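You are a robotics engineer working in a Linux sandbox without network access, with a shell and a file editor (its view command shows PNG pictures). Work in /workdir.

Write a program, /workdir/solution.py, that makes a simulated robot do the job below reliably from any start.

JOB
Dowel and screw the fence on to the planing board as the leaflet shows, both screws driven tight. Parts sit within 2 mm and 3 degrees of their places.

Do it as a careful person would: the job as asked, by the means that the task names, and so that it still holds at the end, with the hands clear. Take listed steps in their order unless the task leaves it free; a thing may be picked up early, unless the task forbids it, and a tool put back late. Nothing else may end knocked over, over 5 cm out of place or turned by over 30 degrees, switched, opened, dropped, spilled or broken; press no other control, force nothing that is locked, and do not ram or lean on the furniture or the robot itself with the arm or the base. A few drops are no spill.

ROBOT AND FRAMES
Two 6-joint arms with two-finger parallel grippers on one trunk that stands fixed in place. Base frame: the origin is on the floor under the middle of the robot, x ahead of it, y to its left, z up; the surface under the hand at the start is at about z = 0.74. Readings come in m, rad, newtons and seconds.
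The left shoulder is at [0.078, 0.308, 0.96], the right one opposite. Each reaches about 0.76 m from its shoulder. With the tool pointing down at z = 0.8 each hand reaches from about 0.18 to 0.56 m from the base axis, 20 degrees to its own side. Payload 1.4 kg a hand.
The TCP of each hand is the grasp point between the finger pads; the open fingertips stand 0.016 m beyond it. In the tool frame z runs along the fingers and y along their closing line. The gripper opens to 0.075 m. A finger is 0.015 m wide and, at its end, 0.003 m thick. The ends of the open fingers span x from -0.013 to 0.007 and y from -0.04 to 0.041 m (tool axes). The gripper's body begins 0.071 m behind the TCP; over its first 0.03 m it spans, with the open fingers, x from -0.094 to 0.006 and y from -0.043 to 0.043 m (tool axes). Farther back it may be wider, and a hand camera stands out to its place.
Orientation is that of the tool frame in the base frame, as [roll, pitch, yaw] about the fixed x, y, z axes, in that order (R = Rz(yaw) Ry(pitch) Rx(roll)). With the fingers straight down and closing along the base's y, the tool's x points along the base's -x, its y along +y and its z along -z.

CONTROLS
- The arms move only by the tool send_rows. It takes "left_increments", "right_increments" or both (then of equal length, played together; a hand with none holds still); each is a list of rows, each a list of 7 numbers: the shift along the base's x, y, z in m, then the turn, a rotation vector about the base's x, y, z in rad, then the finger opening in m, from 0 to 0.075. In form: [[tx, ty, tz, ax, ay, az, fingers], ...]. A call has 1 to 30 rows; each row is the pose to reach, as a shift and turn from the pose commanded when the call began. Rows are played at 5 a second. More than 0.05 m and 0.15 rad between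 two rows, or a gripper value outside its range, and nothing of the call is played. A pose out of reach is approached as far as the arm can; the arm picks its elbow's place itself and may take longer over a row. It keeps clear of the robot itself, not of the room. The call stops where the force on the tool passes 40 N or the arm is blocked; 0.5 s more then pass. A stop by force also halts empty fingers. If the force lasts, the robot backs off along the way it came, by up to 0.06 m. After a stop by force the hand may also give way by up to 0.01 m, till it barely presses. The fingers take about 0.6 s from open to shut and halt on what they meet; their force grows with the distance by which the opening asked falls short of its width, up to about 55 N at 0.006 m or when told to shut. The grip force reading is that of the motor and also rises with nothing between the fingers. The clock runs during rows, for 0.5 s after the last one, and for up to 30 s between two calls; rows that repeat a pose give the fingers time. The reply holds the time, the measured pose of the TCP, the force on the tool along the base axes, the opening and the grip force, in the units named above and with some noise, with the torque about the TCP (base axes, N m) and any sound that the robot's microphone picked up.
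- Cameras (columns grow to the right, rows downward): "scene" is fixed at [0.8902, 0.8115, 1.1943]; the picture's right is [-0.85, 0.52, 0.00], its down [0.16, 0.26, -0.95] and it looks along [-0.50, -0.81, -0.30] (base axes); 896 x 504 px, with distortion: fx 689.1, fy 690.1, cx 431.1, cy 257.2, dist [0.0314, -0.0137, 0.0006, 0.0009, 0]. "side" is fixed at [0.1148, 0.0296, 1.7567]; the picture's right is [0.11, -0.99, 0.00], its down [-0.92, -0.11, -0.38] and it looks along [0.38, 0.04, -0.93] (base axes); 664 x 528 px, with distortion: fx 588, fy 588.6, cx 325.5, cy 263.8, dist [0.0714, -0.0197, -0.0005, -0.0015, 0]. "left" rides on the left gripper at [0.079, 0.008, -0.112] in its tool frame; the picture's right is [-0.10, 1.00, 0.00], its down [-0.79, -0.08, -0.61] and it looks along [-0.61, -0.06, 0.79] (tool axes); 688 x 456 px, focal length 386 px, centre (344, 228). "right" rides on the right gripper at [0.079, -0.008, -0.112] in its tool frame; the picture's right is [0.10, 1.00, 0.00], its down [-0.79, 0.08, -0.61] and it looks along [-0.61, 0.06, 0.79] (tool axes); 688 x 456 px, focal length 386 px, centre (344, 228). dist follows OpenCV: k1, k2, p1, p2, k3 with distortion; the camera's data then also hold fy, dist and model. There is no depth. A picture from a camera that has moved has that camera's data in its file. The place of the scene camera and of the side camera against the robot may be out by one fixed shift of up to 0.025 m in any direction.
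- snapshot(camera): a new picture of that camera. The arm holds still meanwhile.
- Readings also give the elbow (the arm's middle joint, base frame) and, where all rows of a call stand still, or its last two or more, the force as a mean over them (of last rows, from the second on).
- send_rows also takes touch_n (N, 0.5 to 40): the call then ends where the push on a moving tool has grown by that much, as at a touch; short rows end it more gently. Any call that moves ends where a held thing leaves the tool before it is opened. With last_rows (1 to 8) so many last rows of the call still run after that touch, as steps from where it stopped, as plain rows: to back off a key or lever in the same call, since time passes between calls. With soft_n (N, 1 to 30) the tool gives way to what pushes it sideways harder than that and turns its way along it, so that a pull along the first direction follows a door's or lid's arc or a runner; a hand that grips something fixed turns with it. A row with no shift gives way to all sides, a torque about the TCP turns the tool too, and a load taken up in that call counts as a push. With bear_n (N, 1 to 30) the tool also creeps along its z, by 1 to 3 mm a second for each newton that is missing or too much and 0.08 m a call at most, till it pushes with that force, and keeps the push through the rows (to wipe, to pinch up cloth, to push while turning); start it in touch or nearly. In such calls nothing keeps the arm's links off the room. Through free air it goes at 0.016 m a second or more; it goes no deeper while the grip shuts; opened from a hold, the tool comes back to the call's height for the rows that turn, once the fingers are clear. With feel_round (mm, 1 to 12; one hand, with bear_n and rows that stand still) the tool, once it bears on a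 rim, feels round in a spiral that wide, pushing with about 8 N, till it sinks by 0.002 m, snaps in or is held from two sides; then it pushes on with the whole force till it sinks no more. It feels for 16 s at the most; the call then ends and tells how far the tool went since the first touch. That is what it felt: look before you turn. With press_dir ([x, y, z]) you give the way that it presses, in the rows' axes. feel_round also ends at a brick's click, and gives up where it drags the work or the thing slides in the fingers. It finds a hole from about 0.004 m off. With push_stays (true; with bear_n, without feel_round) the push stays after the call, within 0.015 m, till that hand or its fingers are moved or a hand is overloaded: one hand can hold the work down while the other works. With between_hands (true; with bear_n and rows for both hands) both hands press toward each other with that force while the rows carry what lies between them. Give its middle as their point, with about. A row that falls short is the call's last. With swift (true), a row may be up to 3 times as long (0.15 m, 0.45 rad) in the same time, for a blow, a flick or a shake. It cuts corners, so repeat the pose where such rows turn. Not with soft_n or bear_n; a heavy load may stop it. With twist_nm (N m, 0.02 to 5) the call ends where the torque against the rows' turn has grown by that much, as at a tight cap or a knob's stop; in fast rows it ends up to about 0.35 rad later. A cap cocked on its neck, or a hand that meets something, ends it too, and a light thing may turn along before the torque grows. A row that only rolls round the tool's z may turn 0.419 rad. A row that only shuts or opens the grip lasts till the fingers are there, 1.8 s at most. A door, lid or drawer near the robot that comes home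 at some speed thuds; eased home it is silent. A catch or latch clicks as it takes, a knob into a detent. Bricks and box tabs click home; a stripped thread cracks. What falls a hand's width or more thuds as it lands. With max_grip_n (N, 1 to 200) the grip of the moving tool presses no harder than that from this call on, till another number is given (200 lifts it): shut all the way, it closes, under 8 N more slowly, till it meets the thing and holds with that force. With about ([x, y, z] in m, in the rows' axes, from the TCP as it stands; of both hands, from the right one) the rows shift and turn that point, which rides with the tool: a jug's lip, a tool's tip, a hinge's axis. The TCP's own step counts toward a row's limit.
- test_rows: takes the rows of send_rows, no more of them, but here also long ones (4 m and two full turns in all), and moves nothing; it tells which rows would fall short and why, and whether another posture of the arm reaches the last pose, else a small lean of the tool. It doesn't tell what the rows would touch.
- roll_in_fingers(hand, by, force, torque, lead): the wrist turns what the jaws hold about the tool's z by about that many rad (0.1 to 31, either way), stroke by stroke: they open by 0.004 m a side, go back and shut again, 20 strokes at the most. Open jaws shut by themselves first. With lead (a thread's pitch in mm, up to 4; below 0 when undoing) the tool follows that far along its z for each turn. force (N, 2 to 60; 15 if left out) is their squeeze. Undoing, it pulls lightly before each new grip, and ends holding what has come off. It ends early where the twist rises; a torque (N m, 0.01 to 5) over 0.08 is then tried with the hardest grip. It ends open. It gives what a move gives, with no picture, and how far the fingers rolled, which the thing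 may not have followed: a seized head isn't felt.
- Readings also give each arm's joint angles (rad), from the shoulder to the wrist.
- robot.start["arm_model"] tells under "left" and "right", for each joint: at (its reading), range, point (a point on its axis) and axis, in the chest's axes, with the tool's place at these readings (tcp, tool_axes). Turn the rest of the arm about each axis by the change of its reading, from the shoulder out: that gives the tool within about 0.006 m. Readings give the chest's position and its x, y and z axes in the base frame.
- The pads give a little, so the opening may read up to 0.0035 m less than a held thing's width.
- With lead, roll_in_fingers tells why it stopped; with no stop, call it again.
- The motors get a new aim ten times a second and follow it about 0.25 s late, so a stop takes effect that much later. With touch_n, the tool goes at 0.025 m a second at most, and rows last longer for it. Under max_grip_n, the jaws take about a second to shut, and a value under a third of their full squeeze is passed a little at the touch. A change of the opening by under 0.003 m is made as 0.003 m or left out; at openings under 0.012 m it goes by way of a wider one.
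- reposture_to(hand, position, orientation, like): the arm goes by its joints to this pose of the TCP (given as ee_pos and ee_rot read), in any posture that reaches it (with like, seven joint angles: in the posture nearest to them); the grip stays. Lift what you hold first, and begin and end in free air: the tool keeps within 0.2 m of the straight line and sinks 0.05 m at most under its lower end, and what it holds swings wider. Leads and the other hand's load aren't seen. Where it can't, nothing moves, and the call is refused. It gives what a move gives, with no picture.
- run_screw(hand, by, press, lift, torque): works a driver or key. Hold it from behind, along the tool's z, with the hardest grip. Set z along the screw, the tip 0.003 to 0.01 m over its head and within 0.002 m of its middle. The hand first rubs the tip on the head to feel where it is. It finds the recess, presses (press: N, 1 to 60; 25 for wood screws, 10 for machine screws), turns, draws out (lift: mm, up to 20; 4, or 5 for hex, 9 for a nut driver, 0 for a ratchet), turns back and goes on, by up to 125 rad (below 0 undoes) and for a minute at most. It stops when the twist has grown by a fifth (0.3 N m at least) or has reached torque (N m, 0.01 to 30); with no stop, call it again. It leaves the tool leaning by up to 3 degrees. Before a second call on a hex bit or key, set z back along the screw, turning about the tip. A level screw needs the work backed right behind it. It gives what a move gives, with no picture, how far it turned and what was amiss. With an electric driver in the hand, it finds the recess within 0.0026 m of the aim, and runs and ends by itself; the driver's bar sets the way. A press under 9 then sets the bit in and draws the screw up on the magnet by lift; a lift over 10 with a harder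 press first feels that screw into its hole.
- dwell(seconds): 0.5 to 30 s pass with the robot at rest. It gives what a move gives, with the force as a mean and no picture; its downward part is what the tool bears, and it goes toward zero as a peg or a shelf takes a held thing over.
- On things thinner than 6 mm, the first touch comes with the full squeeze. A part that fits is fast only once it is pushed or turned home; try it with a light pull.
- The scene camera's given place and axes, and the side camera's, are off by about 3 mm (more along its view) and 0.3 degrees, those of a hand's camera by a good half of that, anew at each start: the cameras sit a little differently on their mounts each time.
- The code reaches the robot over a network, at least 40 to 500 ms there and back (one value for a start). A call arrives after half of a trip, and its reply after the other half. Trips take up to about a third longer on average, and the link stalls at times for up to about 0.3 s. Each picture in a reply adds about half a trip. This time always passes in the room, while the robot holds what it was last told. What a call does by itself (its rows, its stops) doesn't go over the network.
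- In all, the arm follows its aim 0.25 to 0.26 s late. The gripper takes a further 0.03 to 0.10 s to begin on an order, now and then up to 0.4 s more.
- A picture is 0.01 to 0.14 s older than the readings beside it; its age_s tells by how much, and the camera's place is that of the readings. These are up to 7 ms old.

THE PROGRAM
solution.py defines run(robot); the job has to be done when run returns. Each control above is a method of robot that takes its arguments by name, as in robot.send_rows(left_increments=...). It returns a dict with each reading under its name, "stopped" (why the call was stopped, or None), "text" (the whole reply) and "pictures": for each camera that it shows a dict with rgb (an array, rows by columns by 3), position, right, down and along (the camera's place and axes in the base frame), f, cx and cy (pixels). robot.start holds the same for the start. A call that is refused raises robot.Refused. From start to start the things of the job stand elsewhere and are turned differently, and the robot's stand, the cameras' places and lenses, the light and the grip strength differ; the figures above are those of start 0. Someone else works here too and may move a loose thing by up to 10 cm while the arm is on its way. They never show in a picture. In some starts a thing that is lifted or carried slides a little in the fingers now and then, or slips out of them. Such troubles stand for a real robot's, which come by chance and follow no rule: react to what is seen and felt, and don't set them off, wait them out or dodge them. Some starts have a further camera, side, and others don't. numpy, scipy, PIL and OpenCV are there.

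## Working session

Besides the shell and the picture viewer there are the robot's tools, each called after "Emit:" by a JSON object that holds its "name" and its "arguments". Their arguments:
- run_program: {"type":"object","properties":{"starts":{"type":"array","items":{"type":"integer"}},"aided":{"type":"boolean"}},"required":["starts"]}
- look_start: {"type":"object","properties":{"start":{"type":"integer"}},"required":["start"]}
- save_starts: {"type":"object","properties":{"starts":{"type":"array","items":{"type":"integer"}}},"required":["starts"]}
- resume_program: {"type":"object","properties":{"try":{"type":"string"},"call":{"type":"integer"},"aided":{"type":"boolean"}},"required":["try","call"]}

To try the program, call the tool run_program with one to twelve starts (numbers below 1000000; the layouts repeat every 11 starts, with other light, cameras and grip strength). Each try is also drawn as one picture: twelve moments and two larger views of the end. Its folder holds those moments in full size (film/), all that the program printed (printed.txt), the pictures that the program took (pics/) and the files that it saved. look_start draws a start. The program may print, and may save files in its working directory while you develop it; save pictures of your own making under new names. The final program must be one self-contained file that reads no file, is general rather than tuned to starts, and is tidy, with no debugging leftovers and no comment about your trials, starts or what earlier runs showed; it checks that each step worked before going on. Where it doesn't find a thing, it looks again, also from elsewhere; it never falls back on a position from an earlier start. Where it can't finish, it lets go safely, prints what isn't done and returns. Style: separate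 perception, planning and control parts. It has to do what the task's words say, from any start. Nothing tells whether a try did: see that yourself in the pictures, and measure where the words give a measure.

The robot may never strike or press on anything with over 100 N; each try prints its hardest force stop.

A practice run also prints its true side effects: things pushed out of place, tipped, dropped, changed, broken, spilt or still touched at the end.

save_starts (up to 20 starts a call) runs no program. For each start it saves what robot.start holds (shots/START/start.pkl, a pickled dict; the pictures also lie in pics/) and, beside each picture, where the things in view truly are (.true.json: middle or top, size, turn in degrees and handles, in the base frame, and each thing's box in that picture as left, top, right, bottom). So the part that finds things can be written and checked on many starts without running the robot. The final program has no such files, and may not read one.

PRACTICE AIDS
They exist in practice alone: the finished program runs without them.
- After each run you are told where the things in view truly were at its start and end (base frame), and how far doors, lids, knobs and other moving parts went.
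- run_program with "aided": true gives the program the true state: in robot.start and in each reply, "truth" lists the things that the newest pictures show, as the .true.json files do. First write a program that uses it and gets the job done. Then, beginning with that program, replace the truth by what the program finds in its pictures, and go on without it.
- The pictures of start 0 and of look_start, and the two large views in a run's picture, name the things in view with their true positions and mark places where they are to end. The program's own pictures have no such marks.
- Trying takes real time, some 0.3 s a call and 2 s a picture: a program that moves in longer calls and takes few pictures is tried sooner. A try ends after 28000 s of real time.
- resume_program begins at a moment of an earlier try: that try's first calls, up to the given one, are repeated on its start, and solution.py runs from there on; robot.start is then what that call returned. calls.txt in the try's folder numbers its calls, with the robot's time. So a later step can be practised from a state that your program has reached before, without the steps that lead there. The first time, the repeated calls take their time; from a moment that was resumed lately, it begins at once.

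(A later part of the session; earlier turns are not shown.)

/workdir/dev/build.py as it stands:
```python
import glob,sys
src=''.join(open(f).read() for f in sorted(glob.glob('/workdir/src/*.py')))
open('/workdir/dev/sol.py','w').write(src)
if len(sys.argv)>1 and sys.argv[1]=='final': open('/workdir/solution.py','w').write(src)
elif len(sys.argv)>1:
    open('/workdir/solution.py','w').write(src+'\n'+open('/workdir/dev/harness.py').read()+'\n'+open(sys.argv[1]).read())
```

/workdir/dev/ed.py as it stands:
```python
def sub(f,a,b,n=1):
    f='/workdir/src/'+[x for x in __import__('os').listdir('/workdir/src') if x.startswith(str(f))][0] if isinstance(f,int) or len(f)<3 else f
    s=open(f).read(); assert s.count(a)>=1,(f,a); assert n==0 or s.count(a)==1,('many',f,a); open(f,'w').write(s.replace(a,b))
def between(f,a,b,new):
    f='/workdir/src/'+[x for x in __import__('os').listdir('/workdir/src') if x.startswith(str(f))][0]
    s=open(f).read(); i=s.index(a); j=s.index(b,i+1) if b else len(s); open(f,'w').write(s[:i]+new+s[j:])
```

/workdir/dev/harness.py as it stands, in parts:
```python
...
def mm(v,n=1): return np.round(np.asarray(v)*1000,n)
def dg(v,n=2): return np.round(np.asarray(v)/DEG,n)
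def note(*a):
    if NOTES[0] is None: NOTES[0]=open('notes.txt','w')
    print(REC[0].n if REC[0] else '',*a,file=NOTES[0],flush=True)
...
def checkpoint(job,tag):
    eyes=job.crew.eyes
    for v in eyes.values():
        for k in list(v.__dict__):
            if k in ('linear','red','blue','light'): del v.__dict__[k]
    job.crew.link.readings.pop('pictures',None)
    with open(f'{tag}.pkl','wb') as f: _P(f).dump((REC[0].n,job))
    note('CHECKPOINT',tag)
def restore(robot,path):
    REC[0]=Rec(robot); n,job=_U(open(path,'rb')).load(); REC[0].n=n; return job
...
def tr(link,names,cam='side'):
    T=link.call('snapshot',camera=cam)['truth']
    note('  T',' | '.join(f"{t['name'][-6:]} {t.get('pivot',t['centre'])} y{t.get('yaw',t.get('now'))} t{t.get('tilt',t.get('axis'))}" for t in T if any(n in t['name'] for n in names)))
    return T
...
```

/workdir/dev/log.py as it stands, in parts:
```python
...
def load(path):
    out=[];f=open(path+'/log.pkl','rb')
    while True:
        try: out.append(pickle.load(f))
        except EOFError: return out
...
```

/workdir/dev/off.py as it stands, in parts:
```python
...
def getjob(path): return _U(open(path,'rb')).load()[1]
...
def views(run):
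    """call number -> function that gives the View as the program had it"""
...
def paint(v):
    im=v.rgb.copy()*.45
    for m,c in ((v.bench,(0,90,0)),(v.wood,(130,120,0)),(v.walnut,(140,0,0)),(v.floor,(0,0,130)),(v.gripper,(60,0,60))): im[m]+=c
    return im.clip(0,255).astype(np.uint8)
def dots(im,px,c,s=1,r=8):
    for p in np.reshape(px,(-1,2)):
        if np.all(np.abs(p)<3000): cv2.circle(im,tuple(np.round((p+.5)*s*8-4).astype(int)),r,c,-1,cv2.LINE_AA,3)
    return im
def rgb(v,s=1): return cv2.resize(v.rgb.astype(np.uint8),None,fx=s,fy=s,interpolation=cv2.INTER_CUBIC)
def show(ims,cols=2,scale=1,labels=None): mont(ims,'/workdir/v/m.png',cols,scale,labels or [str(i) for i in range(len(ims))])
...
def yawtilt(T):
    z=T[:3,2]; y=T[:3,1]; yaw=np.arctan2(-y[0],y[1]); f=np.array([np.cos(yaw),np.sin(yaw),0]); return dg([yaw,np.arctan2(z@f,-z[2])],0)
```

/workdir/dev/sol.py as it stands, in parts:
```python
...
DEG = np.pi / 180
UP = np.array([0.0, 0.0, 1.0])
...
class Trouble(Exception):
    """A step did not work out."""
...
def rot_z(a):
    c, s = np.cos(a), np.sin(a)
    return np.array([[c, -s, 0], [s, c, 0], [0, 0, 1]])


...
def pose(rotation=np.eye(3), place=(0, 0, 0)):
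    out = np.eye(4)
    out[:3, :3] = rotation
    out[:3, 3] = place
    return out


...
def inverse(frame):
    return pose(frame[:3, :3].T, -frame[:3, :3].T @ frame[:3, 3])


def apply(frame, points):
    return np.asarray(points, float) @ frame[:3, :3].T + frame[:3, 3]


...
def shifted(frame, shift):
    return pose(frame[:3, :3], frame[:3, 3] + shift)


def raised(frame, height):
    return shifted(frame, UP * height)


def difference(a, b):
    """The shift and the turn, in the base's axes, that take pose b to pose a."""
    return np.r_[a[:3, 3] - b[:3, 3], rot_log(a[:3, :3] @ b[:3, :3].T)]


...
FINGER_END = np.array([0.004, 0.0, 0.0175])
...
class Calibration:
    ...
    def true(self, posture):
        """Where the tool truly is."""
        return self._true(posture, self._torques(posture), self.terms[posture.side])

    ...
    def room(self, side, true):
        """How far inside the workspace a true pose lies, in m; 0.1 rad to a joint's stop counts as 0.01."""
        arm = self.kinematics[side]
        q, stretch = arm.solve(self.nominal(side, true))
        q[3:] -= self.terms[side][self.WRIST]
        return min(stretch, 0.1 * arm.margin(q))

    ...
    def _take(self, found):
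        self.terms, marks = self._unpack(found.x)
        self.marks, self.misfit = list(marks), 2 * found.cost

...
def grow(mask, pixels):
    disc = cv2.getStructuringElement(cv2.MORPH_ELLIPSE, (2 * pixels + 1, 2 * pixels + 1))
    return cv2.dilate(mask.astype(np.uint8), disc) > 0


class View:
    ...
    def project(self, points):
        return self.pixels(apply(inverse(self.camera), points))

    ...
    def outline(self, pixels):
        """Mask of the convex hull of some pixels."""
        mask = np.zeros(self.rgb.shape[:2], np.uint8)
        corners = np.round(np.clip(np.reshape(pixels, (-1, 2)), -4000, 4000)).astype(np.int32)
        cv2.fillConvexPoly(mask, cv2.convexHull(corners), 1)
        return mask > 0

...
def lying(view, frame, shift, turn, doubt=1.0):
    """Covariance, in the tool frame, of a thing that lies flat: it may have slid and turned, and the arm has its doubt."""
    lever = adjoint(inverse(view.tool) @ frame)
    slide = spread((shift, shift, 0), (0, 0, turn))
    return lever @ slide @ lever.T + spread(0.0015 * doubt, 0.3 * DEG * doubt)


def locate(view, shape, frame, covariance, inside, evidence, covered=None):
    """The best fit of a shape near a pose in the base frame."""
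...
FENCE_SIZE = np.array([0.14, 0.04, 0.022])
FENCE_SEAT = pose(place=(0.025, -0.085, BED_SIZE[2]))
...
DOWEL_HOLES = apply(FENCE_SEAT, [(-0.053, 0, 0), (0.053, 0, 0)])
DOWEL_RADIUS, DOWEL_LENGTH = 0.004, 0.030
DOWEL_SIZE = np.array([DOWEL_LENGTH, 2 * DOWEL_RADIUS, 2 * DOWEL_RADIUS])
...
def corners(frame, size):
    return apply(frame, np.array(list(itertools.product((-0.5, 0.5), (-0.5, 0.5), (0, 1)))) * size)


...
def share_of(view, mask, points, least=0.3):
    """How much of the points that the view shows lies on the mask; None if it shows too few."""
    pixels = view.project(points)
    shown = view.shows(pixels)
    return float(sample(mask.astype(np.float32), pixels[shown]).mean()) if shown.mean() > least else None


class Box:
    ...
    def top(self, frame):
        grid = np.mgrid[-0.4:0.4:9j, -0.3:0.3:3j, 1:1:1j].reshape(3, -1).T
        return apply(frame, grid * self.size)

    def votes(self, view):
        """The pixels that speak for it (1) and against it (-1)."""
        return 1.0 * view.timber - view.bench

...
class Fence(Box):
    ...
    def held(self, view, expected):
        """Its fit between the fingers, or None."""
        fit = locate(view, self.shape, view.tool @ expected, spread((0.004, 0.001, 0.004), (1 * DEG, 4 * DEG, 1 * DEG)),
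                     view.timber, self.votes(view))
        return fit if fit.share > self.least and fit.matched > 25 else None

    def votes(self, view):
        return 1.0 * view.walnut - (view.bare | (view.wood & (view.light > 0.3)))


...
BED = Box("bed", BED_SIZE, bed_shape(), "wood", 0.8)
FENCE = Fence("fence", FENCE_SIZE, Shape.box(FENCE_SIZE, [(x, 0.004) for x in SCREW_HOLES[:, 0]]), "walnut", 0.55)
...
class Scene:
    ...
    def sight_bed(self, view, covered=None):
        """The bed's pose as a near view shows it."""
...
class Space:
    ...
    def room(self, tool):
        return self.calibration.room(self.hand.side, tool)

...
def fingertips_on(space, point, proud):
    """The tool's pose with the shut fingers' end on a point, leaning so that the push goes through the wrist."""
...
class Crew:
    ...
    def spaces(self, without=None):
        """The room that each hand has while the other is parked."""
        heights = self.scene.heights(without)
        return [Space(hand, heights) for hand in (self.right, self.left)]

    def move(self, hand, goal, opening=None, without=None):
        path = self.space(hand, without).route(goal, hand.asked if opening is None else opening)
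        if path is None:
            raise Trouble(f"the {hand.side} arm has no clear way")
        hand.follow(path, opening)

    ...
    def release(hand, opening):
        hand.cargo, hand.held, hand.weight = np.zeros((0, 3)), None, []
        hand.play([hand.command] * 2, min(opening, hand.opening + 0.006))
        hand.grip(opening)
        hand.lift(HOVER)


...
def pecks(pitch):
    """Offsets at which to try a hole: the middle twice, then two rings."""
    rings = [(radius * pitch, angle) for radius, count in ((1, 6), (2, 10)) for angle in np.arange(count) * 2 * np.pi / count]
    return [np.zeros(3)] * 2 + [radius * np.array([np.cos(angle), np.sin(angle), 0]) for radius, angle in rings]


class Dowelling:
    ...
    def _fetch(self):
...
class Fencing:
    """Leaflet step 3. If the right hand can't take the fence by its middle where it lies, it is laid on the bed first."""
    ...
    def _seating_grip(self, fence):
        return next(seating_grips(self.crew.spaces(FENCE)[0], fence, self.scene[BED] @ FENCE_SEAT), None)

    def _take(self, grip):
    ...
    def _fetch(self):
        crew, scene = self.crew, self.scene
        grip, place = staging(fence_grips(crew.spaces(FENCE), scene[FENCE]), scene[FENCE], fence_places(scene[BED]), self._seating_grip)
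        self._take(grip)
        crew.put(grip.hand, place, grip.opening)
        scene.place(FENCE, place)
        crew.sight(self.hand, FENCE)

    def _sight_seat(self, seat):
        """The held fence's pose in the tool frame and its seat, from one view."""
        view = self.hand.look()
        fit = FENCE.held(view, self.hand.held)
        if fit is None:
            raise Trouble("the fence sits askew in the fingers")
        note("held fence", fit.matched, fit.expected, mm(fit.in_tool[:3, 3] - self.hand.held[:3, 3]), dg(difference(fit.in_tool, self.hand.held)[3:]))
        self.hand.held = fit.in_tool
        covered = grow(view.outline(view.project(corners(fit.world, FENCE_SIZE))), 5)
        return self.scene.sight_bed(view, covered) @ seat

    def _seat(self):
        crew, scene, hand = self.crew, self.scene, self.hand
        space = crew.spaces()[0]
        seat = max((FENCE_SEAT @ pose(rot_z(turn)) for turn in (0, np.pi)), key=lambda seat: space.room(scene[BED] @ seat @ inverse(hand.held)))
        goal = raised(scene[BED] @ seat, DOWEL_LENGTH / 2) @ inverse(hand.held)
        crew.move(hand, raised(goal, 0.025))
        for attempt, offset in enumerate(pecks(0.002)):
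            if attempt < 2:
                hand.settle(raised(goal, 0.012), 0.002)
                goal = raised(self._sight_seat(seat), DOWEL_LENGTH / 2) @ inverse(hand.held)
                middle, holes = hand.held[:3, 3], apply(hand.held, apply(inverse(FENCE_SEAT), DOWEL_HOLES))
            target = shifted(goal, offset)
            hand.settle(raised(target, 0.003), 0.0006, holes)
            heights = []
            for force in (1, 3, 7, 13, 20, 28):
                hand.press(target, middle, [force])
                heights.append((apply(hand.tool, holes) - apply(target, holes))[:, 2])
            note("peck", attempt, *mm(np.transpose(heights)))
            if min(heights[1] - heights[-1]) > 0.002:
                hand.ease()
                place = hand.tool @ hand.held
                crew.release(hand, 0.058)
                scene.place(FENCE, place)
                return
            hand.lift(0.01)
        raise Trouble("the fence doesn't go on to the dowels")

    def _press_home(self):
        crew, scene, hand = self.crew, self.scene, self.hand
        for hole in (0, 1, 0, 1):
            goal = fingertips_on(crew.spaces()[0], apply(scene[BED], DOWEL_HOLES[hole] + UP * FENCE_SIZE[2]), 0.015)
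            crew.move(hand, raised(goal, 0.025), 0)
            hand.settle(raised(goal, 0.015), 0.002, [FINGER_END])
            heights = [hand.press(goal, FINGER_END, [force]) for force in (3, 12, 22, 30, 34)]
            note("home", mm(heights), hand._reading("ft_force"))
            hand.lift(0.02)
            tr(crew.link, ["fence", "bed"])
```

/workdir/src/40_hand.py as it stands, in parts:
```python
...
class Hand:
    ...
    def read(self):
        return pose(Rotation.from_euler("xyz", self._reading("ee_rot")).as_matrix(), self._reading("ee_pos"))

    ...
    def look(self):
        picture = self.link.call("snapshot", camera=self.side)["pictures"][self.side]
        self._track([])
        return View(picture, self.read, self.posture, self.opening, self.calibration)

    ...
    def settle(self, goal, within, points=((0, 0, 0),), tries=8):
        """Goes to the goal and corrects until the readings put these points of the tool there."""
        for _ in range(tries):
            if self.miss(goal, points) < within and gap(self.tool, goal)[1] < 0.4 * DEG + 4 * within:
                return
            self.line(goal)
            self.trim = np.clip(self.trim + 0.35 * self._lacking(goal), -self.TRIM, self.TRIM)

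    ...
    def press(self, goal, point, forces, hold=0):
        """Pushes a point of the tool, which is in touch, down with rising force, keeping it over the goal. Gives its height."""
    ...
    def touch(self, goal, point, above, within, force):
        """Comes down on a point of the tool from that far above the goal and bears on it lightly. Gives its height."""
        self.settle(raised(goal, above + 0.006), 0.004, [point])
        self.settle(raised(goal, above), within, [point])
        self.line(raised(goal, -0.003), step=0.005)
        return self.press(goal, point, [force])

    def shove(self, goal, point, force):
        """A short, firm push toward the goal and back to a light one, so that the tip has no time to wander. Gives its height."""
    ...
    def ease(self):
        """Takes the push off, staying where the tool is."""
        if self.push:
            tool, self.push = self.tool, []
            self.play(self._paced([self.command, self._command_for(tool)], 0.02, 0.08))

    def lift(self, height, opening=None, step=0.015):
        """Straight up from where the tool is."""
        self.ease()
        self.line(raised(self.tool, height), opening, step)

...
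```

```bash
cd /workdir; cat src/30_plan.py; cat dev/harness.py dev/e9.py dev/e11.py dev/ed.py dev/log.py dev/off.py
```

```text
# =============================================================================
# Planning: room for the hands, routes, viewpoints and grips
# =============================================================================

@functools.lru_cache(maxsize=None)
def hand_points(opening):
    """Points on the hand's skin in the tool frame; all but the fingers' carry a margin."""
    points = []
    for z in (0.016, 0.012, 0.007, 0.0, -0.008, -0.016, -0.025, -0.034, -0.043, -0.052):
        thick, far = (np.interp(-z, -FINGER[:, 0], FINGER[:, k]) for k in (1, 2))
        points += [(x, sign * (opening / 2 + y), z)
                   for x in (FINGER_NEAR, (FINGER_NEAR + far) / 2, far) for y in (0, thick) for sign in (-1, 1)]
    wide = max(0.052, opening / 2 + 0.03)
    points += itertools.product(np.linspace(-0.096, 0.01, 5), np.linspace(-wide, wide, 7), (PALM, -0.104))
    ball = unit([way for way in itertools.product((-1, 0, 1), repeat=3) if any(way)])
    points += list(CAMERA + 0.022 * ball) + [(x, 0, -0.1) for x in (0.03, 0.05)]
    return np.array(points)


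class Space:
    """Tells how clear of the things on the bench, and of the other arm, a hand and what it holds would be."""

    def __init__(self, hand, heights, other=None):
        self.hand, self.calibration = hand, hand.calibration
        self.heights = heights
        self.wide = cv2.dilate(heights, cv2.getStructuringElement(cv2.MORPH_ELLIPSE, (37, 37)))
        self.others = self._balls(other, other.tool, other.asked, other.cargo) if other else (np.zeros((1, 3)), np.zeros(1))

    @staticmethod
    def _above(heights, points):
        cells = np.clip(np.round(Plan.cells(points)).astype(int), 0, np.array(Plan.SHAPE) - 1)
        return float(np.min(points[:, 2] - TABLE - heights[cells[:, 0], cells[:, 1]]))

    def _balls(self, hand, tool, opening, cargo):
        """Centres and radii that cover an arm; the first seven cover it from the elbow to the palm."""
        _, joints, _ = hand.arm.chain(hand.arm.joints(self.calibration.nominal(hand.side, tool)))
        limb = np.r_[np.linspace(joints[2], joints[3], 5), joints[4:5], apply(tool, [(-0.044, 0, -0.125)])]
        parts = np.r_[[(-0.044, 0, -0.075), (-0.012, 0, -0.03), (0, 0, 0.005), CAMERA], cargo[::4]]
        radii = np.r_[[0.05] * 7, 0.07, 0.03 + opening / 2, 0.015 + opening / 2, 0.025, np.full(len(cargo[::4]), 0.02)]
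        return np.r_[limb, apply(tool, parts)], radii

    def clearance(self, tool, opening, cargo=np.zeros((0, 3))):
        centres, radii = self._balls(self.hand, tool, opening, cargo)
        apart = np.linalg.norm(centres[:, None] - self.others[0], axis=-1) - radii[:, None] - self.others[1]
        skin = apply(tool, np.r_[hand_points(round(opening, 3)), cargo])
        return min(self._above(self.heights, skin), self._above(self.wide, centres[:7]) - 0.05, float(apart.min()))

    def room(self, tool):
        return self.calibration.room(self.hand.side, tool)

    def allows(self, tool, opening, room=0.004, hover=HOVER):
        """Whether the hand can come straight down to a pose at which it touches something."""
        return (min(self.room(tool), self.room(raised(tool, hover))) > room
                and min(self.clearance(raised(tool, height), opening) for height in (0, hover)) > -0.0015)

    def route(self, goal, opening):
        """A dense path to the goal, straight in the joints where that is clear and by detours where not; or None."""
        hand, arm = self.hand, self.hand.arm
        base = self.calibration.base(hand.side)
        opening = max(opening, hand.opening)

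        def joints(tool):
            return np.clip(arm.joints(inverse(base) @ tool), arm.low + 0.04, arm.high - 0.04)

        ends = (hand.tool, goal)
        first, last = (arm.joints(inverse(base) @ tool) for tool in ends)
        spare = [self.clearance(tool, opening, hand.cargo) for tool in ends]
        random = np.random.default_rng(0)
        ways = [[first, last]]
        for lifts in itertools.product((0, 0.03, 0.07), repeat=2):
            inner = [joints(raised(tool, lift)) for tool, lift in zip(ends, lifts)]
            ways.append([first, *inner, last])
            for _ in range(25):
                via = np.clip((inner[0] + inner[1]) / 2 + random.normal(0, 0.35, 6), arm.low + 0.1, arm.high - 0.1)
                via[2] = max(via[2], 0.5)
                ways.append([first, inner[0], via, inner[1], last])
        weights = np.array([3, 3, 2, 1, 1, 0.5])
        ways.sort(key=lambda way: np.linalg.norm(np.diff(way, axis=0) * weights, axis=1).sum())
        for way in ways:
            path = [base @ arm.forward(q) for a, b in zip(way, way[1:])
                    for q in np.linspace(a, b, 2 + int(norm((b - a) * weights) / 0.1))[1:]]
            if all(self.clearance(tool, opening, hand.cargo) > self._needed(tool, ends, spare) for tool in path):
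                return path[:-1] + [goal]
        return None

    @staticmethod
    def _needed(tool, ends, spare):
        """The clearance wanted on the way; near its ends, no more than they have."""
        return min(0.022, *(own - 0.002 + 0.25 * max(0, gap(tool, end)[0] - 0.01) for end, own in zip(ends, spare)))

    def bearing(self, point):
        """The direction from the arm's base to a point."""
        way = point - self.hand.arm.base
        return np.arctan2(way[1], way[0])

    def viewpoint(self, eye, points, distance, yaw, tilt, spots=((0, -0.33), (-0.5, -0.1), (0.5, -0.1), (-0.55, 0.2), (0.55, 0.2))):
        """A pose from which the camera sees the points, with about that yaw and tilt; or None. Eye is a view of its own."""
        middle, options = np.mean(points, 0), []
        for turn, lean, spot, farther in itertools.product(np.arange(-120, 121, 15) * DEG, np.arange(-35, 56, 10) * DEG,
                                                           spots, (1, 1.2, 1.5, 0.85)):
            rotation = aim(self.bearing(middle) + turn, lean)
            sight = eye.mount[:3, 3] + distance * farther * eye.mount[:3, :3] @ unit((*spot, 1))
            cost = abs(wrap(self.bearing(middle) + turn - yaw)) + 2 * abs(lean - tilt) + 1.5 * abs(farther - 1)
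            options.append((cost, pose(rotation, middle - rotation @ sight)))
        best = (np.inf, None)
        for cost, tool in sorted(options, key=lambda option: option[0]):
            if cost >= best[0]:
                break
            if self.room(tool) > 0.008 and self.clearance(tool, 0) > 0.02:
                hidden = 1 - eye.shows(eye.project_held(apply(inverse(tool), points)), border=15).mean()
                best = min(best, (cost + 4 * hidden, tool), key=lambda option: option[0])
        return best[1]


def pinch(rotation, point):
    """The tool's pose with its lowest fingertip corner at a point."""
    return pose(rotation, point - rotation @ lowest_corner(rotation))


def lowest_corner(rotation):
    return min((np.array([x, 0, 0.0168]) for x in (FINGER_NEAR, -0.002)), key=lambda corner: (rotation @ corner)[2])


class Grip:
    """A way to take a thing: the hand, the tool's pose, how wide it opens, and the opening's range when it holds."""

    def __init__(self, space, tool, opening, holding, cost=0.0, grounded=True):
        self.space, self.hand, self.tool = space, space.hand, tool
        self.opening, self.holding, self.cost, self.grounded = opening, holding, cost, grounded

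    def follow(self, before, after):
        """Moves the grip along with its thing."""
        self.tool = after @ inverse(before) @ self.tool
        if gap(before, after)[0] > 0.015 or self.space.room(self.tool) < -0.004:
            raise Trouble("a thing is no longer where it was")

    def feasible(self):
        return self.space.allows(self.tool, self.opening, 0.002)

    def rated(self):
        """Its cost, which rises toward the edge of the workspace."""
        return self.cost + 0.03 / (0.004 + max(0.0, self.space.room(self.tool)))


def ranked(grips):
    return (grip for grip in sorted(grips, key=Grip.rated) if grip.feasible())


def dowel_grips(spaces, dowel):
    """Grips that carry a dowel as it lies: across it, or by its ends."""
    ground = dowel[:3, 3] - UP * DOWEL_RADIUS
    grips = []
    for space, quarter, tilt in itertools.product(spaces, range(4), (-25, 0, 15, 30, 40, 45, 49, 52, 54)):
        endwise = quarter % 2
        for skew in (0,) if endwise else (0, -10, 10, -20, 20, -30, 30):
            rotation = aim(yaw_of(dowel) + (90 * quarter + skew) * DEG, tilt * DEG)
            sizes = (0.046, (0.026, 0.033)) if endwise else (0.026, (0.004, 0.016))
            cost = 1.5 * endwise + abs(skew) / 12 + abs(tilt - 25) / 25
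            grips.append(Grip(space, pinch(rotation, ground), *sizes, cost))
    return ranked(grips)


def upright_grips(space, dowel):
    """Grips that hold a dowel by its rear half, so that the camera sees it end on and the wrist can set it upright."""
    ground = dowel[:3, 3] - UP * DOWEL_RADIUS
    return ranked(Grip(space, pinch(aim(yaw_of(dowel) + half, tilt * DEG), ground), 0.024, (0.004, 0.0095), abs(tilt - 58))
                  for half in (0, np.pi) for tilt in (58, 56))


def centred(held):
    """A long thing's pose in the tool frame once the fingers have squared it up."""
    axis = int(abs(held[1, 1]) < abs(held[1, 0]))
    across = held[:3, 1 - axis]
    return pose(turn_between(across, np.array([0, np.sign(across[1]), 0])) @ held[:3, :3], held[:3, 3] * (1, 0, 1))


def dowel_places(bed):
    """Places on the bed from which a dowel can be taken with the camera hanging over the bed's near edge."""
    return [bed @ flat_pose(-0.005, y, turn * DEG, BED_SIZE[2] + DOWEL_RADIUS)
            for turn in (0, 15, -15, 30, -30) for y in (0.03, 0.06, 0.0, 0.09)]


def roomiest(space, tools, opening, hover):
    """Of the poses that are allowed, the one farthest inside the workspace."""
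    rooms = [min(space.room(tool), space.room(raised(tool, hover))) for tool in tools]
    for index in np.argsort(rooms)[::-1]:
        if space.allows(raised(tools[index], 0.003), opening, 0.004, hover):
            return tools[index]
    raise Trouble(f"the {space.hand.side} hand can't get there")


def upright_over(space, held, mouth):
    """The tool's pose with the held dowel upright and its end on a point."""
    standing = [pose(rot_z(yaw) @ rot_y(np.pi / 2), mouth + UP * DOWEL_LENGTH / 2) for yaw in np.arange(0, 360, 5) * DEG]
    return roomiest(space, [frame @ inverse(held) for frame in standing], 0.026, 0.025)


def fingertips_on(space, point, proud):
    """The tool's pose with the shut fingers' end on a point, leaning so that the push goes through the wrist."""
    for tilt in np.r_[15:50:5, 10, 5, 0] * DEG:
        rotation = aim(space.bearing(point), tilt)
        tool = pose(rotation, point - rotation @ FINGER_END)
        if space.allows(raised(tool, proud), 0, 0.015, 0.02):
            return tool
    raise Trouble(f"the {space.hand.side} hand can't get there")


def fence_grips(spaces, fence):
    """Grips across the fence that will do to carry it."""
    grips = []
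    for space, half, offset, tilt in itertools.product(spaces, (0, np.pi), (0, 0.02, 0.035, 0.05), (-20, 0, 10, 20, 30, 38, 44, 48, 52)):
        tool = pinch(aim(yaw_of(fence) + half, tilt * DEG), apply(fence @ pose(rot_z(half)), (-offset, 0, 0)))
        grips.append(Grip(space, tool, 0.058, (0.035, 0.043), 40 * offset + abs(tilt - 20) / 20))
    return ranked(grips)


def seating_grips(space, fence, seat):
    """Grips across the fence's middle, clear of its foot, with which the hand can also set it on its seat."""
    grips = []
    for half, tilt in itertools.product((0, np.pi), (0, 10, 20, 30)):
        tool = pinch(aim(yaw_of(fence) + half, tilt * DEG), apply(fence, (0, 0, 0.005)))
        if any(space.room(seat @ pose(rot_z(turn)) @ inverse(fence) @ raised(tool, 0.02)) > 0.012 for turn in (0, np.pi)):
            grips.append(Grip(space, tool, 0.058, (0.035, 0.043), abs(tilt - 10) / 20, grounded=False))
    return ranked(grips)


def fence_places(bed):
    return [bed @ flat_pose(0.025, y, turn * DEG, BED_SIZE[2])
            for turn in (0, 15, -15, 30, -30, 45, -45, 60, -60) for y in (0.04, 0.07)]


def staging(grips, thing, places, onward):
    """The first grip that can put a thing at one of the places, from which there is a way onward; and that place."""
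    places = [place for place in places if onward(place)]
    for grip in grips:
        for place in places:
            for turned in (place, place @ pose(rot_z(np.pi))):
                if grip.space.allows(turned @ inverse(thing) @ grip.tool, grip.opening, 0.012):
                    return grip, turned
    return None, None
import pickle,time,os,traceback,io
np.set_printoptions(precision=4,suppress=True,linewidth=170)
class Rec:
    def __init__(s,robot,base=0): s.r=robot; s.start=robot.start; s.Refused=robot.Refused; s.n=base; s.f=open('log.pkl','wb'); s.put('start',{},robot.start)
    def put(s,n,a,rep):
        r={k:v for k,v in rep.items() if k!='pictures'}
        r['pictures']={c:{**p,'rgb':cv2.imencode('.png',p['rgb'],[cv2.IMWRITE_PNG_COMPRESSION,1])[1]} for c,p in rep.get('pictures',{}).items()}
        r['n']=s.n; pickle.dump((n,a,r),s.f); s.f.flush()
    def __getattr__(s,n):
        def f(**a):
            rep=getattr(s.r,n)(**a); s.n+=1; s.put(n,a,rep); return rep
        return f
REC=[None]; NOTES=[None]
def extra(rep): return [l for l in rep['text'].split('\n') if not l.startswith(('left_','right_','chest','clock','right joints','left joints'))]
def mm(v,n=1): return np.round(np.asarray(v)*1000,n)
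def dg(v,n=2): return np.round(np.asarray(v)/DEG,n)
def note(*a):
    if NOTES[0] is None: NOTES[0]=open('notes.txt','w')
    print(REC[0].n if REC[0] else '',*a,file=NOTES[0],flush=True)
class _P(pickle.Pickler):
    def persistent_id(s,o):
        if isinstance(o,Rec): return ('rec','')
        if isinstance(o,type) and globals().get(o.__name__) is o: return ('g',o.__name__)
        if isinstance(o,Box): return ('g',o.name.upper())
class _U(pickle.Unpickler):
    def persistent_load(s,p): return REC[0] if p[0]=='rec' else globals()[p[1]]
_look=Hand.look
def _logged(self):
    v=_look(self)
    with open('views.pkl','ab') as f: pickle.dump(dict(n=REC[0].n,side=v.side,read=self.read,posture=v.posture.__dict__,opening=v.opening,terms={k:t.copy() for k,t in self.calibration.terms.items()},held=self.held),f)
    return v
Hand.look=_logged
def checkpoint(job,tag):
    eyes=job.crew.eyes
    for v in eyes.values():
        for k in list(v.__dict__):
            if k in ('linear','red','blue','light'): del v.__dict__[k]
    job.crew.link.readings.pop('pictures',None)
    with open(f'{tag}.pkl','wb') as f: _P(f).dump((REC[0].n,job))
    note('CHECKPOINT',tag)
def restore(robot,path):
    REC[0]=Rec(robot); n,job=_U(open(path,'rb')).load(); REC[0].n=n; return job
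def start(robot):
    REC[0]=Rec(robot); return REC[0]
def tr(link,names,cam='side'):
    T=link.call('snapshot',camera=cam)['truth']
    note('  T',' | '.join(f"{t['name'][-6:]} {t.get('pivot',t['centre'])} y{t.get('yaw',t.get('now'))} t{t.get('tilt',t.get('axis'))}" for t in T if any(n in t['name'] for n in names)))
    return T
def st(h,tag=''):
    note(tag,'tcp',mm(h.tool[:3,3]),'F',h._reading('ft_force'),'M',np.array(h._reading('moment')),'w',mm(h.opening),h._reading('grasp_force'),extra(h.link.readings))
def guarded(f):
    def run(robot):
        try: f(robot)
        except Exception as e: note(traceback.format_exc()[-900:]); print('FAILED',repr(e))
    return run
class J: pass
def trace(cls,names,what,cam='scene'):
    for nm in names:
        def wrap_(f,nm=nm):
            def g(self,*a,**k):
                r=f(self,*a,**k); T=self.link.call('snapshot',camera=cam)['truth']
                note(nm,self.push and self.push[0][0][2],mm(self.tool[:3,3]),self._reading('ft_force'),mm(self.opening),'|'.join(f"{t.get('pivot',t['centre'])} y{t.get('yaw')} t{t.get('tilt')}" for t in T if what(t))); return r
            return g
        setattr(cls,nm,wrap_(getattr(cls,nm)))
@guarded
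def run(robot):
    job=J(); job.crew=crew=Crew(start(robot)); S=crew.scene
    crew.first_survey()
    note('clock',crew.link.readings['clock'],'sightings',len(crew.calibration.sightings),'misfit',round(crew.calibration.misfit),len(crew.calibration.marks))
    for k,f in S.frames.items(): note(k,mm(f[:2,3]),dg(yaw_of(f)))
    for f in S.dowels: note('dowel',mm(f[:2,3]),dg(yaw_of(f)))
    checkpoint(job,'survey')
    D=Dowelling(crew)
    for hole in (0,1):
        D.fit(hole); checkpoint(job,f'dowel{hole}')
@guarded
def run(robot):
    job=restore(robot,'/workdir/runs/024_start0/dowel0.pkl'); crew=job.crew; scene=crew.scene; hand=crew.right
    D=Dowelling(crew); d=D._fetch(); note(mm(d[0][:3,3]),mm(scene[BED][:3,3])); tr(crew.link,['dowel','bed'],'scene'); D._take_upright(d); checkpoint(job,'upright')
    trace(Hand,['shove'],lambda t:'bed' in t['name'] or ('dowel' in t['name'] and t['centre'][0]>.5))
    D._insert(1); tr(crew.link,['dowel'],'scene');checkpoint(job,'in1'); D._press_home(1); checkpoint(job,'dowel1')
def sub(f,a,b,n=1):
    f='/workdir/src/'+[x for x in __import__('os').listdir('/workdir/src') if x.startswith(str(f))][0] if isinstance(f,int) or len(f)<3 else f
    s=open(f).read(); assert s.count(a)>=1,(f,a); assert n==0 or s.count(a)==1,('many',f,a); open(f,'w').write(s.replace(a,b))
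def between(f,a,b,new):
    f='/workdir/src/'+[x for x in __import__('os').listdir('/workdir/src') if x.startswith(str(f))][0]
    s=open(f).read(); i=s.index(a); j=s.index(b,i+1) if b else len(s); open(f,'w').write(s[:i]+new+s[j:])
import os,sys,pickle,cv2,numpy as np,glob
sys.path.insert(0,'/workdir/dev')
from mont import mont
def load(path):
    out=[];f=open(path+'/log.pkl','rb')
    while True:
        try: out.append(pickle.load(f))
        except EOFError: return out
def pic(p): return {**p,'rgb':cv2.imdecode(p['rgb'],1)}
def last(k=1): return sorted(glob.glob('/workdir/runs/*'))[-k]
if __name__=='__main__':
    path=sys.argv[1] if sys.argv[1]!='-' else last()
    L=load(path); sh=[(r.get('n',i),a['camera'],r['pictures'][a['camera']]) for i,(n,a,r) in enumerate(L) if n=='snapshot' and a['camera'] in os.environ.get('CAM','left right')]
    print(path,' '.join(f'{i}{c[0:2]}' for i,c,p in sh))
    sel=eval(sys.argv[2]); sh=sh[sel] if isinstance(sel,slice) else [s for s in sh if s[0] in sel]
    crop=eval(sys.argv[5]) if len(sys.argv)>5 else (0,0,999,999)
    mont([pic(p)['rgb'][crop[1]:crop[3],crop[0]:crop[2]] for i,c,p in sh],'/workdir/v/m.png',int(sys.argv[3]),float(sys.argv[4]),[f'{i}{c}' for i,c,p in sh])
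import sys,pickle,json,glob; sys.path.insert(0,'/workdir/dev')
exec(''.join(open(f).read() for f in sorted(glob.glob('/workdir/src/*.py'))))
exec(open('/workdir/dev/harness.py').read())
from log import load,pic,last; from mont import mont
def note(*a): print('  note',*a)
def getjob(path): return _U(open(path,'rb')).load()[1]
def allof(path):
    out=[];f=open(path,'rb')
    while True:
        try: out.append(pickle.load(f))
        except EOFError: return out
def views(run):
    """call number -> function that gives the View as the program had it"""
    L={r['n']:r for n,a,r in load(run)}; out={}
    S=load(sorted(glob.glob('/workdir/runs/018_start0'))[0])[0][2]
    if 'arm_model' in L[min(L)]: S=L[min(L)]
    kin={s:Kinematics(S['arm_model'][s],S['chest position']) for s in ('left','right')}
    for d in allof(run+'/views.pkl'):
        def make(d=d,cal=None):
            if cal is None: cal=Calibration(kin); cal.terms=d['terms']
            v=View(pic(L[d['n']]['pictures'][d['side']]),d['read'],Posture(**d['posture']),d['opening'],cal); v.held=d['held']; return v
        out[d['n']]=make
    return out
def paint(v):
    im=v.rgb.copy()*.45
    for m,c in ((v.bench,(0,90,0)),(v.wood,(130,120,0)),(v.walnut,(140,0,0)),(v.floor,(0,0,130)),(v.gripper,(60,0,60))): im[m]+=c
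    return im.clip(0,255).astype(np.uint8)
def dots(im,px,c,s=1,r=8):
    for p in np.reshape(px,(-1,2)):
        if np.all(np.abs(p)<3000): cv2.circle(im,tuple(np.round((p+.5)*s*8-4).astype(int)),r,c,-1,cv2.LINE_AA,3)
    return im
def rgb(v,s=1): return cv2.resize(v.rgb.astype(np.uint8),None,fx=s,fy=s,interpolation=cv2.INTER_CUBIC)
def show(ims,cols=2,scale=1,labels=None): mont(ims,'/workdir/v/m.png',cols,scale,labels or [str(i) for i in range(len(ims))])
def layout(k):
    T={}
    for f in glob.glob(f'/workdir/shots/{k}/pics/*.true.json'):
        for t in json.load(open(f))['things']:
            L=T.setdefault(t['name'],[])
            if not any(np.allclose(t['centre'],u['centre'],atol=.002) for u in L): L.append(t)
    return T
def yawtilt(T):
    z=T[:3,2]; y=T[:3,1]; yaw=np.arctan2(-y[0],y[1]); f=np.array([np.cos(yaw),np.sin(yaw),0]); return dg([yaw,np.arctan2(z@f,-z[2])],0)
```

View /workdir/start0/pics/000_scene.png

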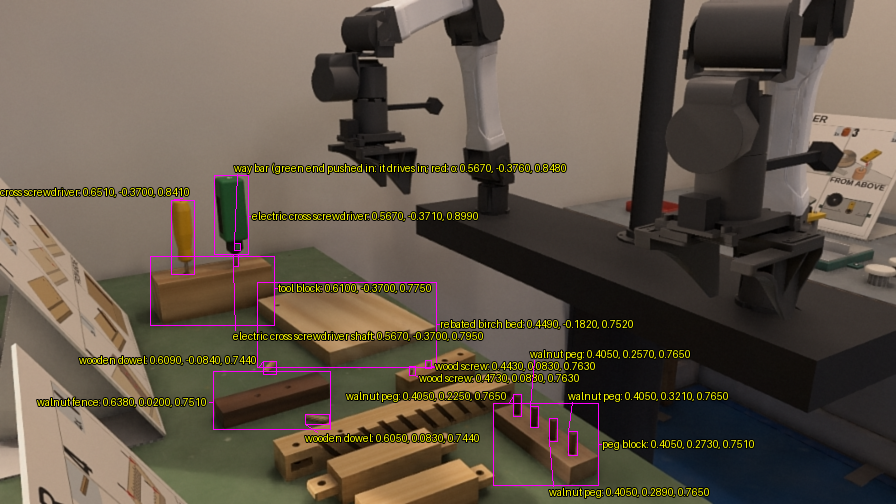

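View /workdir/start0/pics/000_side.png

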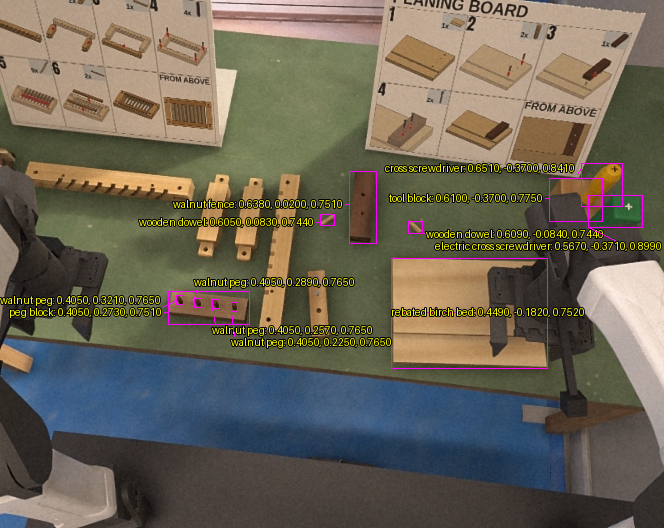

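```bash
cd /workdir; cat runs/031_start0/notes.txt | tail -40; python3 - <<'E'
import json
for t in json.load(open('shots/0/pics/000_side.true.json'))['things']: print(t)
E
```

```text
131 dowel [606.8 -78.9 744. ] right cost 0.6
133 seen [-1.3  0.6  0. ] 1.9
139 take right height 2.5 width 6.5
145 put 1.8
151 on bed [-0.8 24.  28. ] 0.01 0.64
151 [ 443.  -156.5  768. ] [ 446.1 -180.4  740. ]
152   T ch bed [0.449, -0.184, 0.752] y95.0 t180 |  dowel [0.446, -0.154, 0.768] y95.0 t90 |  dowel [0.429, -0.271, 0.763] y92.0 t0
159 take right height 2.6 width 6.5
161 CHECKPOINT upright
163 held 7.3 [-0.3  1.1] 0.181
166 bed 111 119 [ 0.4 -0.9  0.7] [ 0.28 -0.14 -0.06]
170 surface 4.3
176 off [-0.1  0.2 -2.7]
179 peck 0 [4.1 5.  6.2]
184   T  dowel [0.534, -0.26, 0.772] y142.0 t0 |  dowel [0.428, -0.27, 0.763] y97.0 t0
184 CHECKPOINT in1
186 bed 70 72 [-0.4  1.7  0.9] [ 0.05 -0.05  0.46]
200 shove 3.0 [ 532.3 -256.7  803.6] [-1.0, -0.4, 1.2] 0.0 [0.448, -0.183, 0.752] y95.0 t180|[0.534, -0.26, 0.77] y142.0 t0
200 home 8.2 2.6 [ 0.7 -0.6  5.8]
209 shove 3.0 [ 528.4 -255.   798.5] [4.2, 0.4, 1.2] 0.0 [0.448, -0.183, 0.752] y95.0 t180|[0.534, -0.26, 0.765] y141.0 t0
209 home 5.5 0.1 [-3.7  1.1  0.6]
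217 shove cut ['stops so far: 1', 'stopped in row 6 (right hand): the arm was blocked (hand on something outside); the commanded pose is now the measured one']
220 shove 3.0 [ 535.1 -255.7  796.8] [0.5, 0.8, 8.5] 0.0 [0.448, -0.183, 0.752] y95.0 t180|[0.534, -0.26, 0.764] y140.0 t0
220 home 1.6 -1.1 [ 3.4  0.3 -1.1]
234 shove cut ['stops so far: 2', 'stopped in row 6 (right hand): the arm was blocked (hand on something outside); the commanded pose is now the measured one']
237 shove 3.0 [ 531.9 -256.2  796.6] [-0.1, -0.3, 6.5] 0.0 [0.448, -0.183, 0.752] y96.0 t180|[0.534, -0.26, 0.763] y141.0 t0
237 home -0.6 -1.3 [ 0.2 -0.1 -1.3]
240 CHECKPOINT dowel1
{'name': 'rebated birch bed', 'centre': [0.449, -0.182, 0.752], 'size': [0.26, 0.19, 0.024], 'yaw': 95.0, 'tilt': 180, 'foot_top_z': [0.74, 0.764], 'box': [391, 258, 547, 368]}
{'name': 'walnut fence', 'centre': [0.638, 0.02, 0.751], 'size': [0.14, 0.04, 0.022], 'yaw': -179.0, 'tilt': 0, 'foot_top_z': [0.74, 0.762], 'box': [349, 171, 376, 243]}
{'name': 'wooden dowel', 'centre': [0.609, -0.084, 0.744], 'size': [0.008, 0.008, 0.03], 'yaw': 139.0, 'tilt': 90, 'foot_top_z': [0.74, 0.748], 'box': [408, 221, 422, 233]}
{'name': 'wooden dowel', 'centre': [0.605, 0.083, 0.744], 'size': [0.008, 0.008, 0.03], 'yaw': 42.0, 'tilt': 90, 'foot_top_z': [0.74, 0.748], 'box': [320, 214, 334, 225]}
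{'name': 'wood screw', 'centre': [0.443, 0.083, 0.763], 'size': [0.008, 0.008, 0.036], 'yaw': 11.0, 'tilt': 2, 'foot_top_z': [0.745, 0.781]}
{'name': 'wood screw', 'centre': [0.473, 0.088, 0.763], 'size': [0.008, 0.008, 0.036], 'yaw': 11.0, 'tilt': 2, 'foot_top_z': [0.745, 0.781]}
{'name': 'walnut peg', 'centre': [0.405, 0.321, 0.765], 'size': [0.008, 0.008, 0.041], 'yaw': 90.0, 'tilt': 0, 'foot_top_z': [0.745, 0.786], 'box': [176, 295, 183, 304]}
{'name': 'walnut peg', 'centre': [0.405, 0.289, 0.765], 'size': [0.008, 0.008, 0.041], 'yaw': 90.0, 'tilt': 0, 'foot_top_z': [0.745, 0.786], 'box': [194, 298, 201, 307]}
{'name': 'walnut peg', 'centre': [0.405, 0.257, 0.765], 'size': [0.008, 0.008, 0.041], 'yaw': 90.0, 'tilt': 0, 'foot_top_z': [0.745, 0.786], 'box': [212, 299, 219, 308]}
{'name': 'peg block', 'centre': [0.405, 0.273, 0.751], 'size': [0.136, 0.04, 0.022], 'yaw': -90.0, 'tilt': 0, 'foot_top_z': [0.74, 0.762], 'box': [168, 291, 249, 324]}
{'name': 'electric cross screwdriver', 'centre': [0.567, -0.371, 0.899], 'size': [0.042, 0.042, 0.134], 'yaw': 0.0, 'tilt': 0, 'foot_top_z': [0.832, 0.966], 'box': [588, 195, 642, 227]}
{'name': 'walnut peg', 'centre': [0.405, 0.225, 0.765], 'size': [0.008, 0.008, 0.041], 'yaw': 90.0, 'tilt': 0, 'foot_top_z': [0.745, 0.786], 'box': [231, 302, 237, 311]}
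{'name': 'way bar (green end pushed in: it drives in; red: o', 'centre': [0.567, -0.376, 0.848], 'moves': 'slides', 'axis': [0.0, -1.0, -0.01], 'now': 0.005, 'shut_open': [-0.005, 0.005]}
{'name': 'electric cross screwdriver shaft', 'centre': [0.567, -0.37, 0.795], 'moves': 'turns', 'axis': [0.0, -0.01, 1.0], 'pivot': [0.568, -0.37, 0.746], 'now': 0.0, 'shut_open': [0.0, 360.0]}
{'name': 'cross screwdriver', 'centre': [0.651, -0.37, 0.841], 'size': [0.032, 0.028, 0.19], 'yaw': 0.0, 'tilt': 1, 'foot_top_z': [0.746, 0.936], 'box': [581, 163, 622, 206]}
{'name': 'tool block', 'centre': [0.61, -0.37, 0.775], 'size': [0.19, 0.07, 0.07], 'yaw': 0.0, 'tilt': 0, 'foot_top_z': [0.74, 0.81], 'box': [549, 178, 602, 221]}
```

```bash
cd /workdir; cat > /tmp/p.py <<'E'
exec(open('/workdir/dev/ed.py').read())
between(50,"    def _seat(self):",None,'''    def _seat(self):
        crew, scene, hand = self.crew, self.scene, self.hand
        space = crew.spaces()[0]
        seat = max((FENCE_SEAT @ pose(rot_z(turn)) for turn in (0, np.pi)), key=lambda seat: space.room(scene[BED] @ seat @ inverse(hand.held)))
        goal = raised(scene[BED] @ seat, DOWEL_PROUD) @ inverse(hand.held)
        crew.move(hand, raised(goal, 0.025))
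        goal = self._aim(goal, seat)
        middle, holes = hand.held[:3, 3], apply(hand.held, apply(inverse(FENCE_SEAT), DOWEL_HOLES))
        beside = shifted(goal, scene[BED][:3, 1] * 0.009)
        hand.touch(beside, middle, 0.008, 0.003, 3)
        surface = hand.press(beside, middle, [7])
        note("surface", mm(surface), mm((apply(hand.tool, holes) - apply(beside, holes))))
        hand.lift(0.01)
        for attempt, offset in enumerate(pecks(0.002)):
            if attempt == 1:
                goal = self._aim(goal, seat)
            target = shifted(goal, offset + UP * surface)
            hand.settle(raised(target, 0.004), 0.0008, holes)
            hand.settle(raised(target, -0.003), 0.001, holes, tries=2)
            note("off", *mm(apply(hand.tool, holes) - apply(target, holes)))
            heights = []
            for force in (3, 7, 13, 20):
                hand.press(target, middle, [force])
                heights.append((apply(hand.tool, holes) - apply(target, holes))[:, 2])
            note("peck", attempt, *mm(np.transpose(heights)))
            if max(heights[-1]) < -0.002:
                hand.ease()
                place = hand.tool @ hand.held
                crew.release(hand, 0.058)
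                scene.place(FENCE, place)
                return
            hand.lift(0.01)
        raise Trouble("the fence doesn't go on to the dowels")

    def _aim(self, goal, seat):
        """The tool's pose with the fence's holes on the dowels, from one view of both the fence and the bed."""
        hand = self.hand
        hand.settle(raised(goal, 0.014), 0.002)
        view = hand.look()
        fit = FENCE.held(view, hand.held)
        if fit is None:
            raise Trouble("the fence sits askew in the fingers")
        note("held fence", fit.matched, fit.expected, mm(fit.in_tool[:3, 3] - hand.held[:3, 3]), dg(difference(fit.in_tool, hand.held)[3:]))
        hand.held = fit.in_tool
        covered = grow(view.outline(view.project(corners(fit.world, FENCE_SIZE))), 5)
        return raised(self.scene.sight_bed(view, covered) @ seat, DOWEL_PROUD) @ inverse(hand.held)

    def _press_home(self):
        crew, scene, hand = self.crew, self.scene, self.hand
        heights = [0.012, 0.012]
        for force, hole in itertools.product((20, 30, 30, 33), (0, 1)):
            goal = fingertips_on(crew.spaces()[0], apply(scene[BED], DOWEL_HOLES[hole] + UP * FENCE_SIZE[2]), 0.015)
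            crew.move(hand, raised(goal, 0.025), 0)
            touched = hand.touch(raised(goal, heights[hole] - 0.002), FINGER_END, 0.006, 0.002, 3) + heights[hole] - 0.002
            heights[hole] = hand.shove(raised(goal, max(0, touched - 0.005)), FINGER_END, force) + max(0, touched - 0.005)
            note("home", hole, force, mm(touched), mm(heights), mm(apply(hand.tool, FINGER_END) - apply(goal, FINGER_END)))
            hand.lift(0.02)
            tr(crew.link, ["fence", "bed"], "scene")
''')
between(50,"    def _sight_seat(self","    def _seat(self","")
sub(22,"DOWEL_RADIUS, DOWEL_LENGTH = 0.004, 0.030","DOWEL_RADIUS, DOWEL_LENGTH, DOWEL_PROUD = 0.004, 0.030, 0.014")
E
python3 /tmp/p.py
cat > dev/e12.py <<'E'
@guarded
def run(robot):
    job=restore(robot,'/workdir/runs/031_start0/dowel1.pkl'); crew=job.crew; scene=crew.scene; hand=crew.right
    F=Fencing(crew)
    if F._seating_grip(scene[FENCE]) is None:
        F._fetch(); tr(crew.link,['fence','bed'],'scene'); checkpoint(job,'fetched')
    F._take(F._seating_grip(scene[FENCE])); tr(crew.link,['fence','bed'],'scene'); checkpoint(job,'taken')
    F._seat(); tr(crew.link,['fence','bed','dowel'],'scene'); checkpoint(job,'seated')
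    F._press_home(); checkpoint(job,'fence')
E
python3 dev/build.py dev/e12.py
```

```text
(no output)
```

Emit:
{"name": "resume_program", "arguments": {"try": "031_start0", "call": 240, "aided": true}}

```text
start 0: the program ran to its end; ended at 400 s after 3 calls; force stops 0; side effects: none; picture: runs/032_start0/film.png
truly, at the start (base frame, m): rebated birch bed middle [0.449, -0.182, 0.752], turned 95.0 degrees; walnut fence middle [0.638, 0.02, 0.751], turned -179.0 degrees; wooden dowel middle [0.609, -0.084, 0.744], turned 139.0 degrees; wooden dowel middle [0.605, 0.083, 0.744], turned 42.0 degrees; wood screw middle [0.443, 0.083, 0.763], turned 11.0 degrees; wood screw middle [0.473, 0.088, 0.763], turned 11.0 degrees; walnut peg middle [0.405, 0.321, 0.765], turned 90.0 degrees; walnut peg middle [0.405, 0.289, 0.765], turned 90.0 degrees; walnut peg middle [0.405, 0.257, 0.765], turned 90.0 degrees; peg block middle [0.405, 0.273, 0.751], turned -90.0 degrees; electric cross screwdriver middle [0.567, -0.371, 0.899], turned 0.0 degrees; walnut peg middle [0.405, 0.225, 0.765], turned 90.0 degrees; way bar (green end pushed in: it drives in; red: o middle [0.567, -0.376, 0.848], slid to 0.005 (shut -0.005, open 0.005); electric cross screwdriver shaft middle [0.567, -0.37, 0.795], turned to 0.0 degrees (shut 0.0, open 360.0); cross screwdriver middle [0.651, -0.37, 0.841], turned 0.0 degrees; tool block middle [0.61, -0.37, 0.775], turned 0.0 degrees
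truly, at the end (base frame, m): rebated birch bed middle [0.447, -0.18, 0.752], turned 96.0 degrees; walnut fence middle [0.638, 0.02, 0.751], turned -179.0 degrees; wooden dowel middle [0.533, -0.256, 0.773], turned 81.0 degrees; wooden dowel middle [0.428, -0.267, 0.763], turned 100.0 degrees; wood screw middle [0.443, 0.083, 0.763], turned 11.0 degrees; wood screw middle [0.473, 0.088, 0.763], turned 11.0 degrees; slotted stile middle [0.525, 0.16, 0.756], turned 1.0 degrees; tenoned rail middle [0.585, 0.228, 0.756], turned -89.0 degrees; screw stand middle [0.429, 0.079, 0.756], turned 11.0 degrees; tenoned rail middle [0.585, 0.297, 0.756], turned -91.0 degrees; electric cross screwdriver middle [0.567, -0.371, 0.899], turned 0.0 degrees; planing board leaflet middle [0.857, -0.189, 0.873], turned -93.0 degrees; walnut peg middle [0.405, 0.225, 0.765], turned 90.0 degrees; way bar (green end pushed in: it drives in; red: o middle [0.567, -0.376, 0.848], slid to 0.005 (shut -0.005, open 0.005); walnut peg middle [0.405, 0.257, 0.765], turned 90.0 degrees; electric cross screwdriver shaft middle [0.567, -0.37, 0.795], turned to 0.0 degrees (shut 0.0, open 360.0)
truly, parts that move: way bar (green end pushed in: it drives in; red: o slides from -5 (shut) to 5 (open) mm: 5 at the start, 5 to 5 on the way, 5 at the end; electric cross screwdriver shaft turns from 0 (shut) to 360 (open) degrees: 0 at the start, 0 to 0 on the way, 0 at the end
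FAILED Trouble('the fence is no longer where it was')
```

```bash
cd /workdir; cat runs/032_start0/notes.txt | tail -20; cat > /tmp/a.py <<'E'
exec(open('/workdir/dev/off.py').read())
job=getjob('/workdir/runs/031_start0/dowel1.pkl'); S=job.crew.scene
V=views('/workdir/runs/032_start0'); print(list(V))
v=V[list(V)[0]]()
fr=S[FENCE]; print(fr, v.side, yawtilt(v.tool))
fit = locate(v, FENCE.shape, fr, lying(v, fr, 0.003, 2*DEG, 1), v.timber, FENCE.votes(v))
print(fit.matched,fit.expected,share_of(v,v.walnut,FENCE.top(fit.world),.1))
im=rgb(v); dots(im,v.project(apply(fr,FENCE.shape.points)),(255,0,0)); dots(im,fit.edges[fit.good],(0,255,0))
show([im,paint(v)])
E
python3 /tmp/a.py
```

```text
243 Traceback (most recent call last):
  File "solution.py", line 2000, in run
    try: f(robot)
         ~^^^^^^^
  File "solution.py", line 2018, in run
    F._fetch(); tr(crew.link,['fence','bed'],'scene'); checkpoint(job,'fetched')
    ~~~~~~~~^^
  File "solution.py", line 1884, in _fetch
    self._take(grip)
    ~~~~~~~~~~^^^^^^
  File "solution.py", line 1874, in _take
    raise Trouble("the fence is no longer where it was")
<run_path>.Trouble: the fence is no longer where it was

[243]
[[ 0.9994 -0.0348  0.      0.6359]
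 [ 0.0348  0.9994  0.      0.0263]
 [ 0.      0.      1.      0.74  ]
 [ 0.      0.      0.      1.    ]] left [ 2. 48.]
8 115 0.16171151399612427
```

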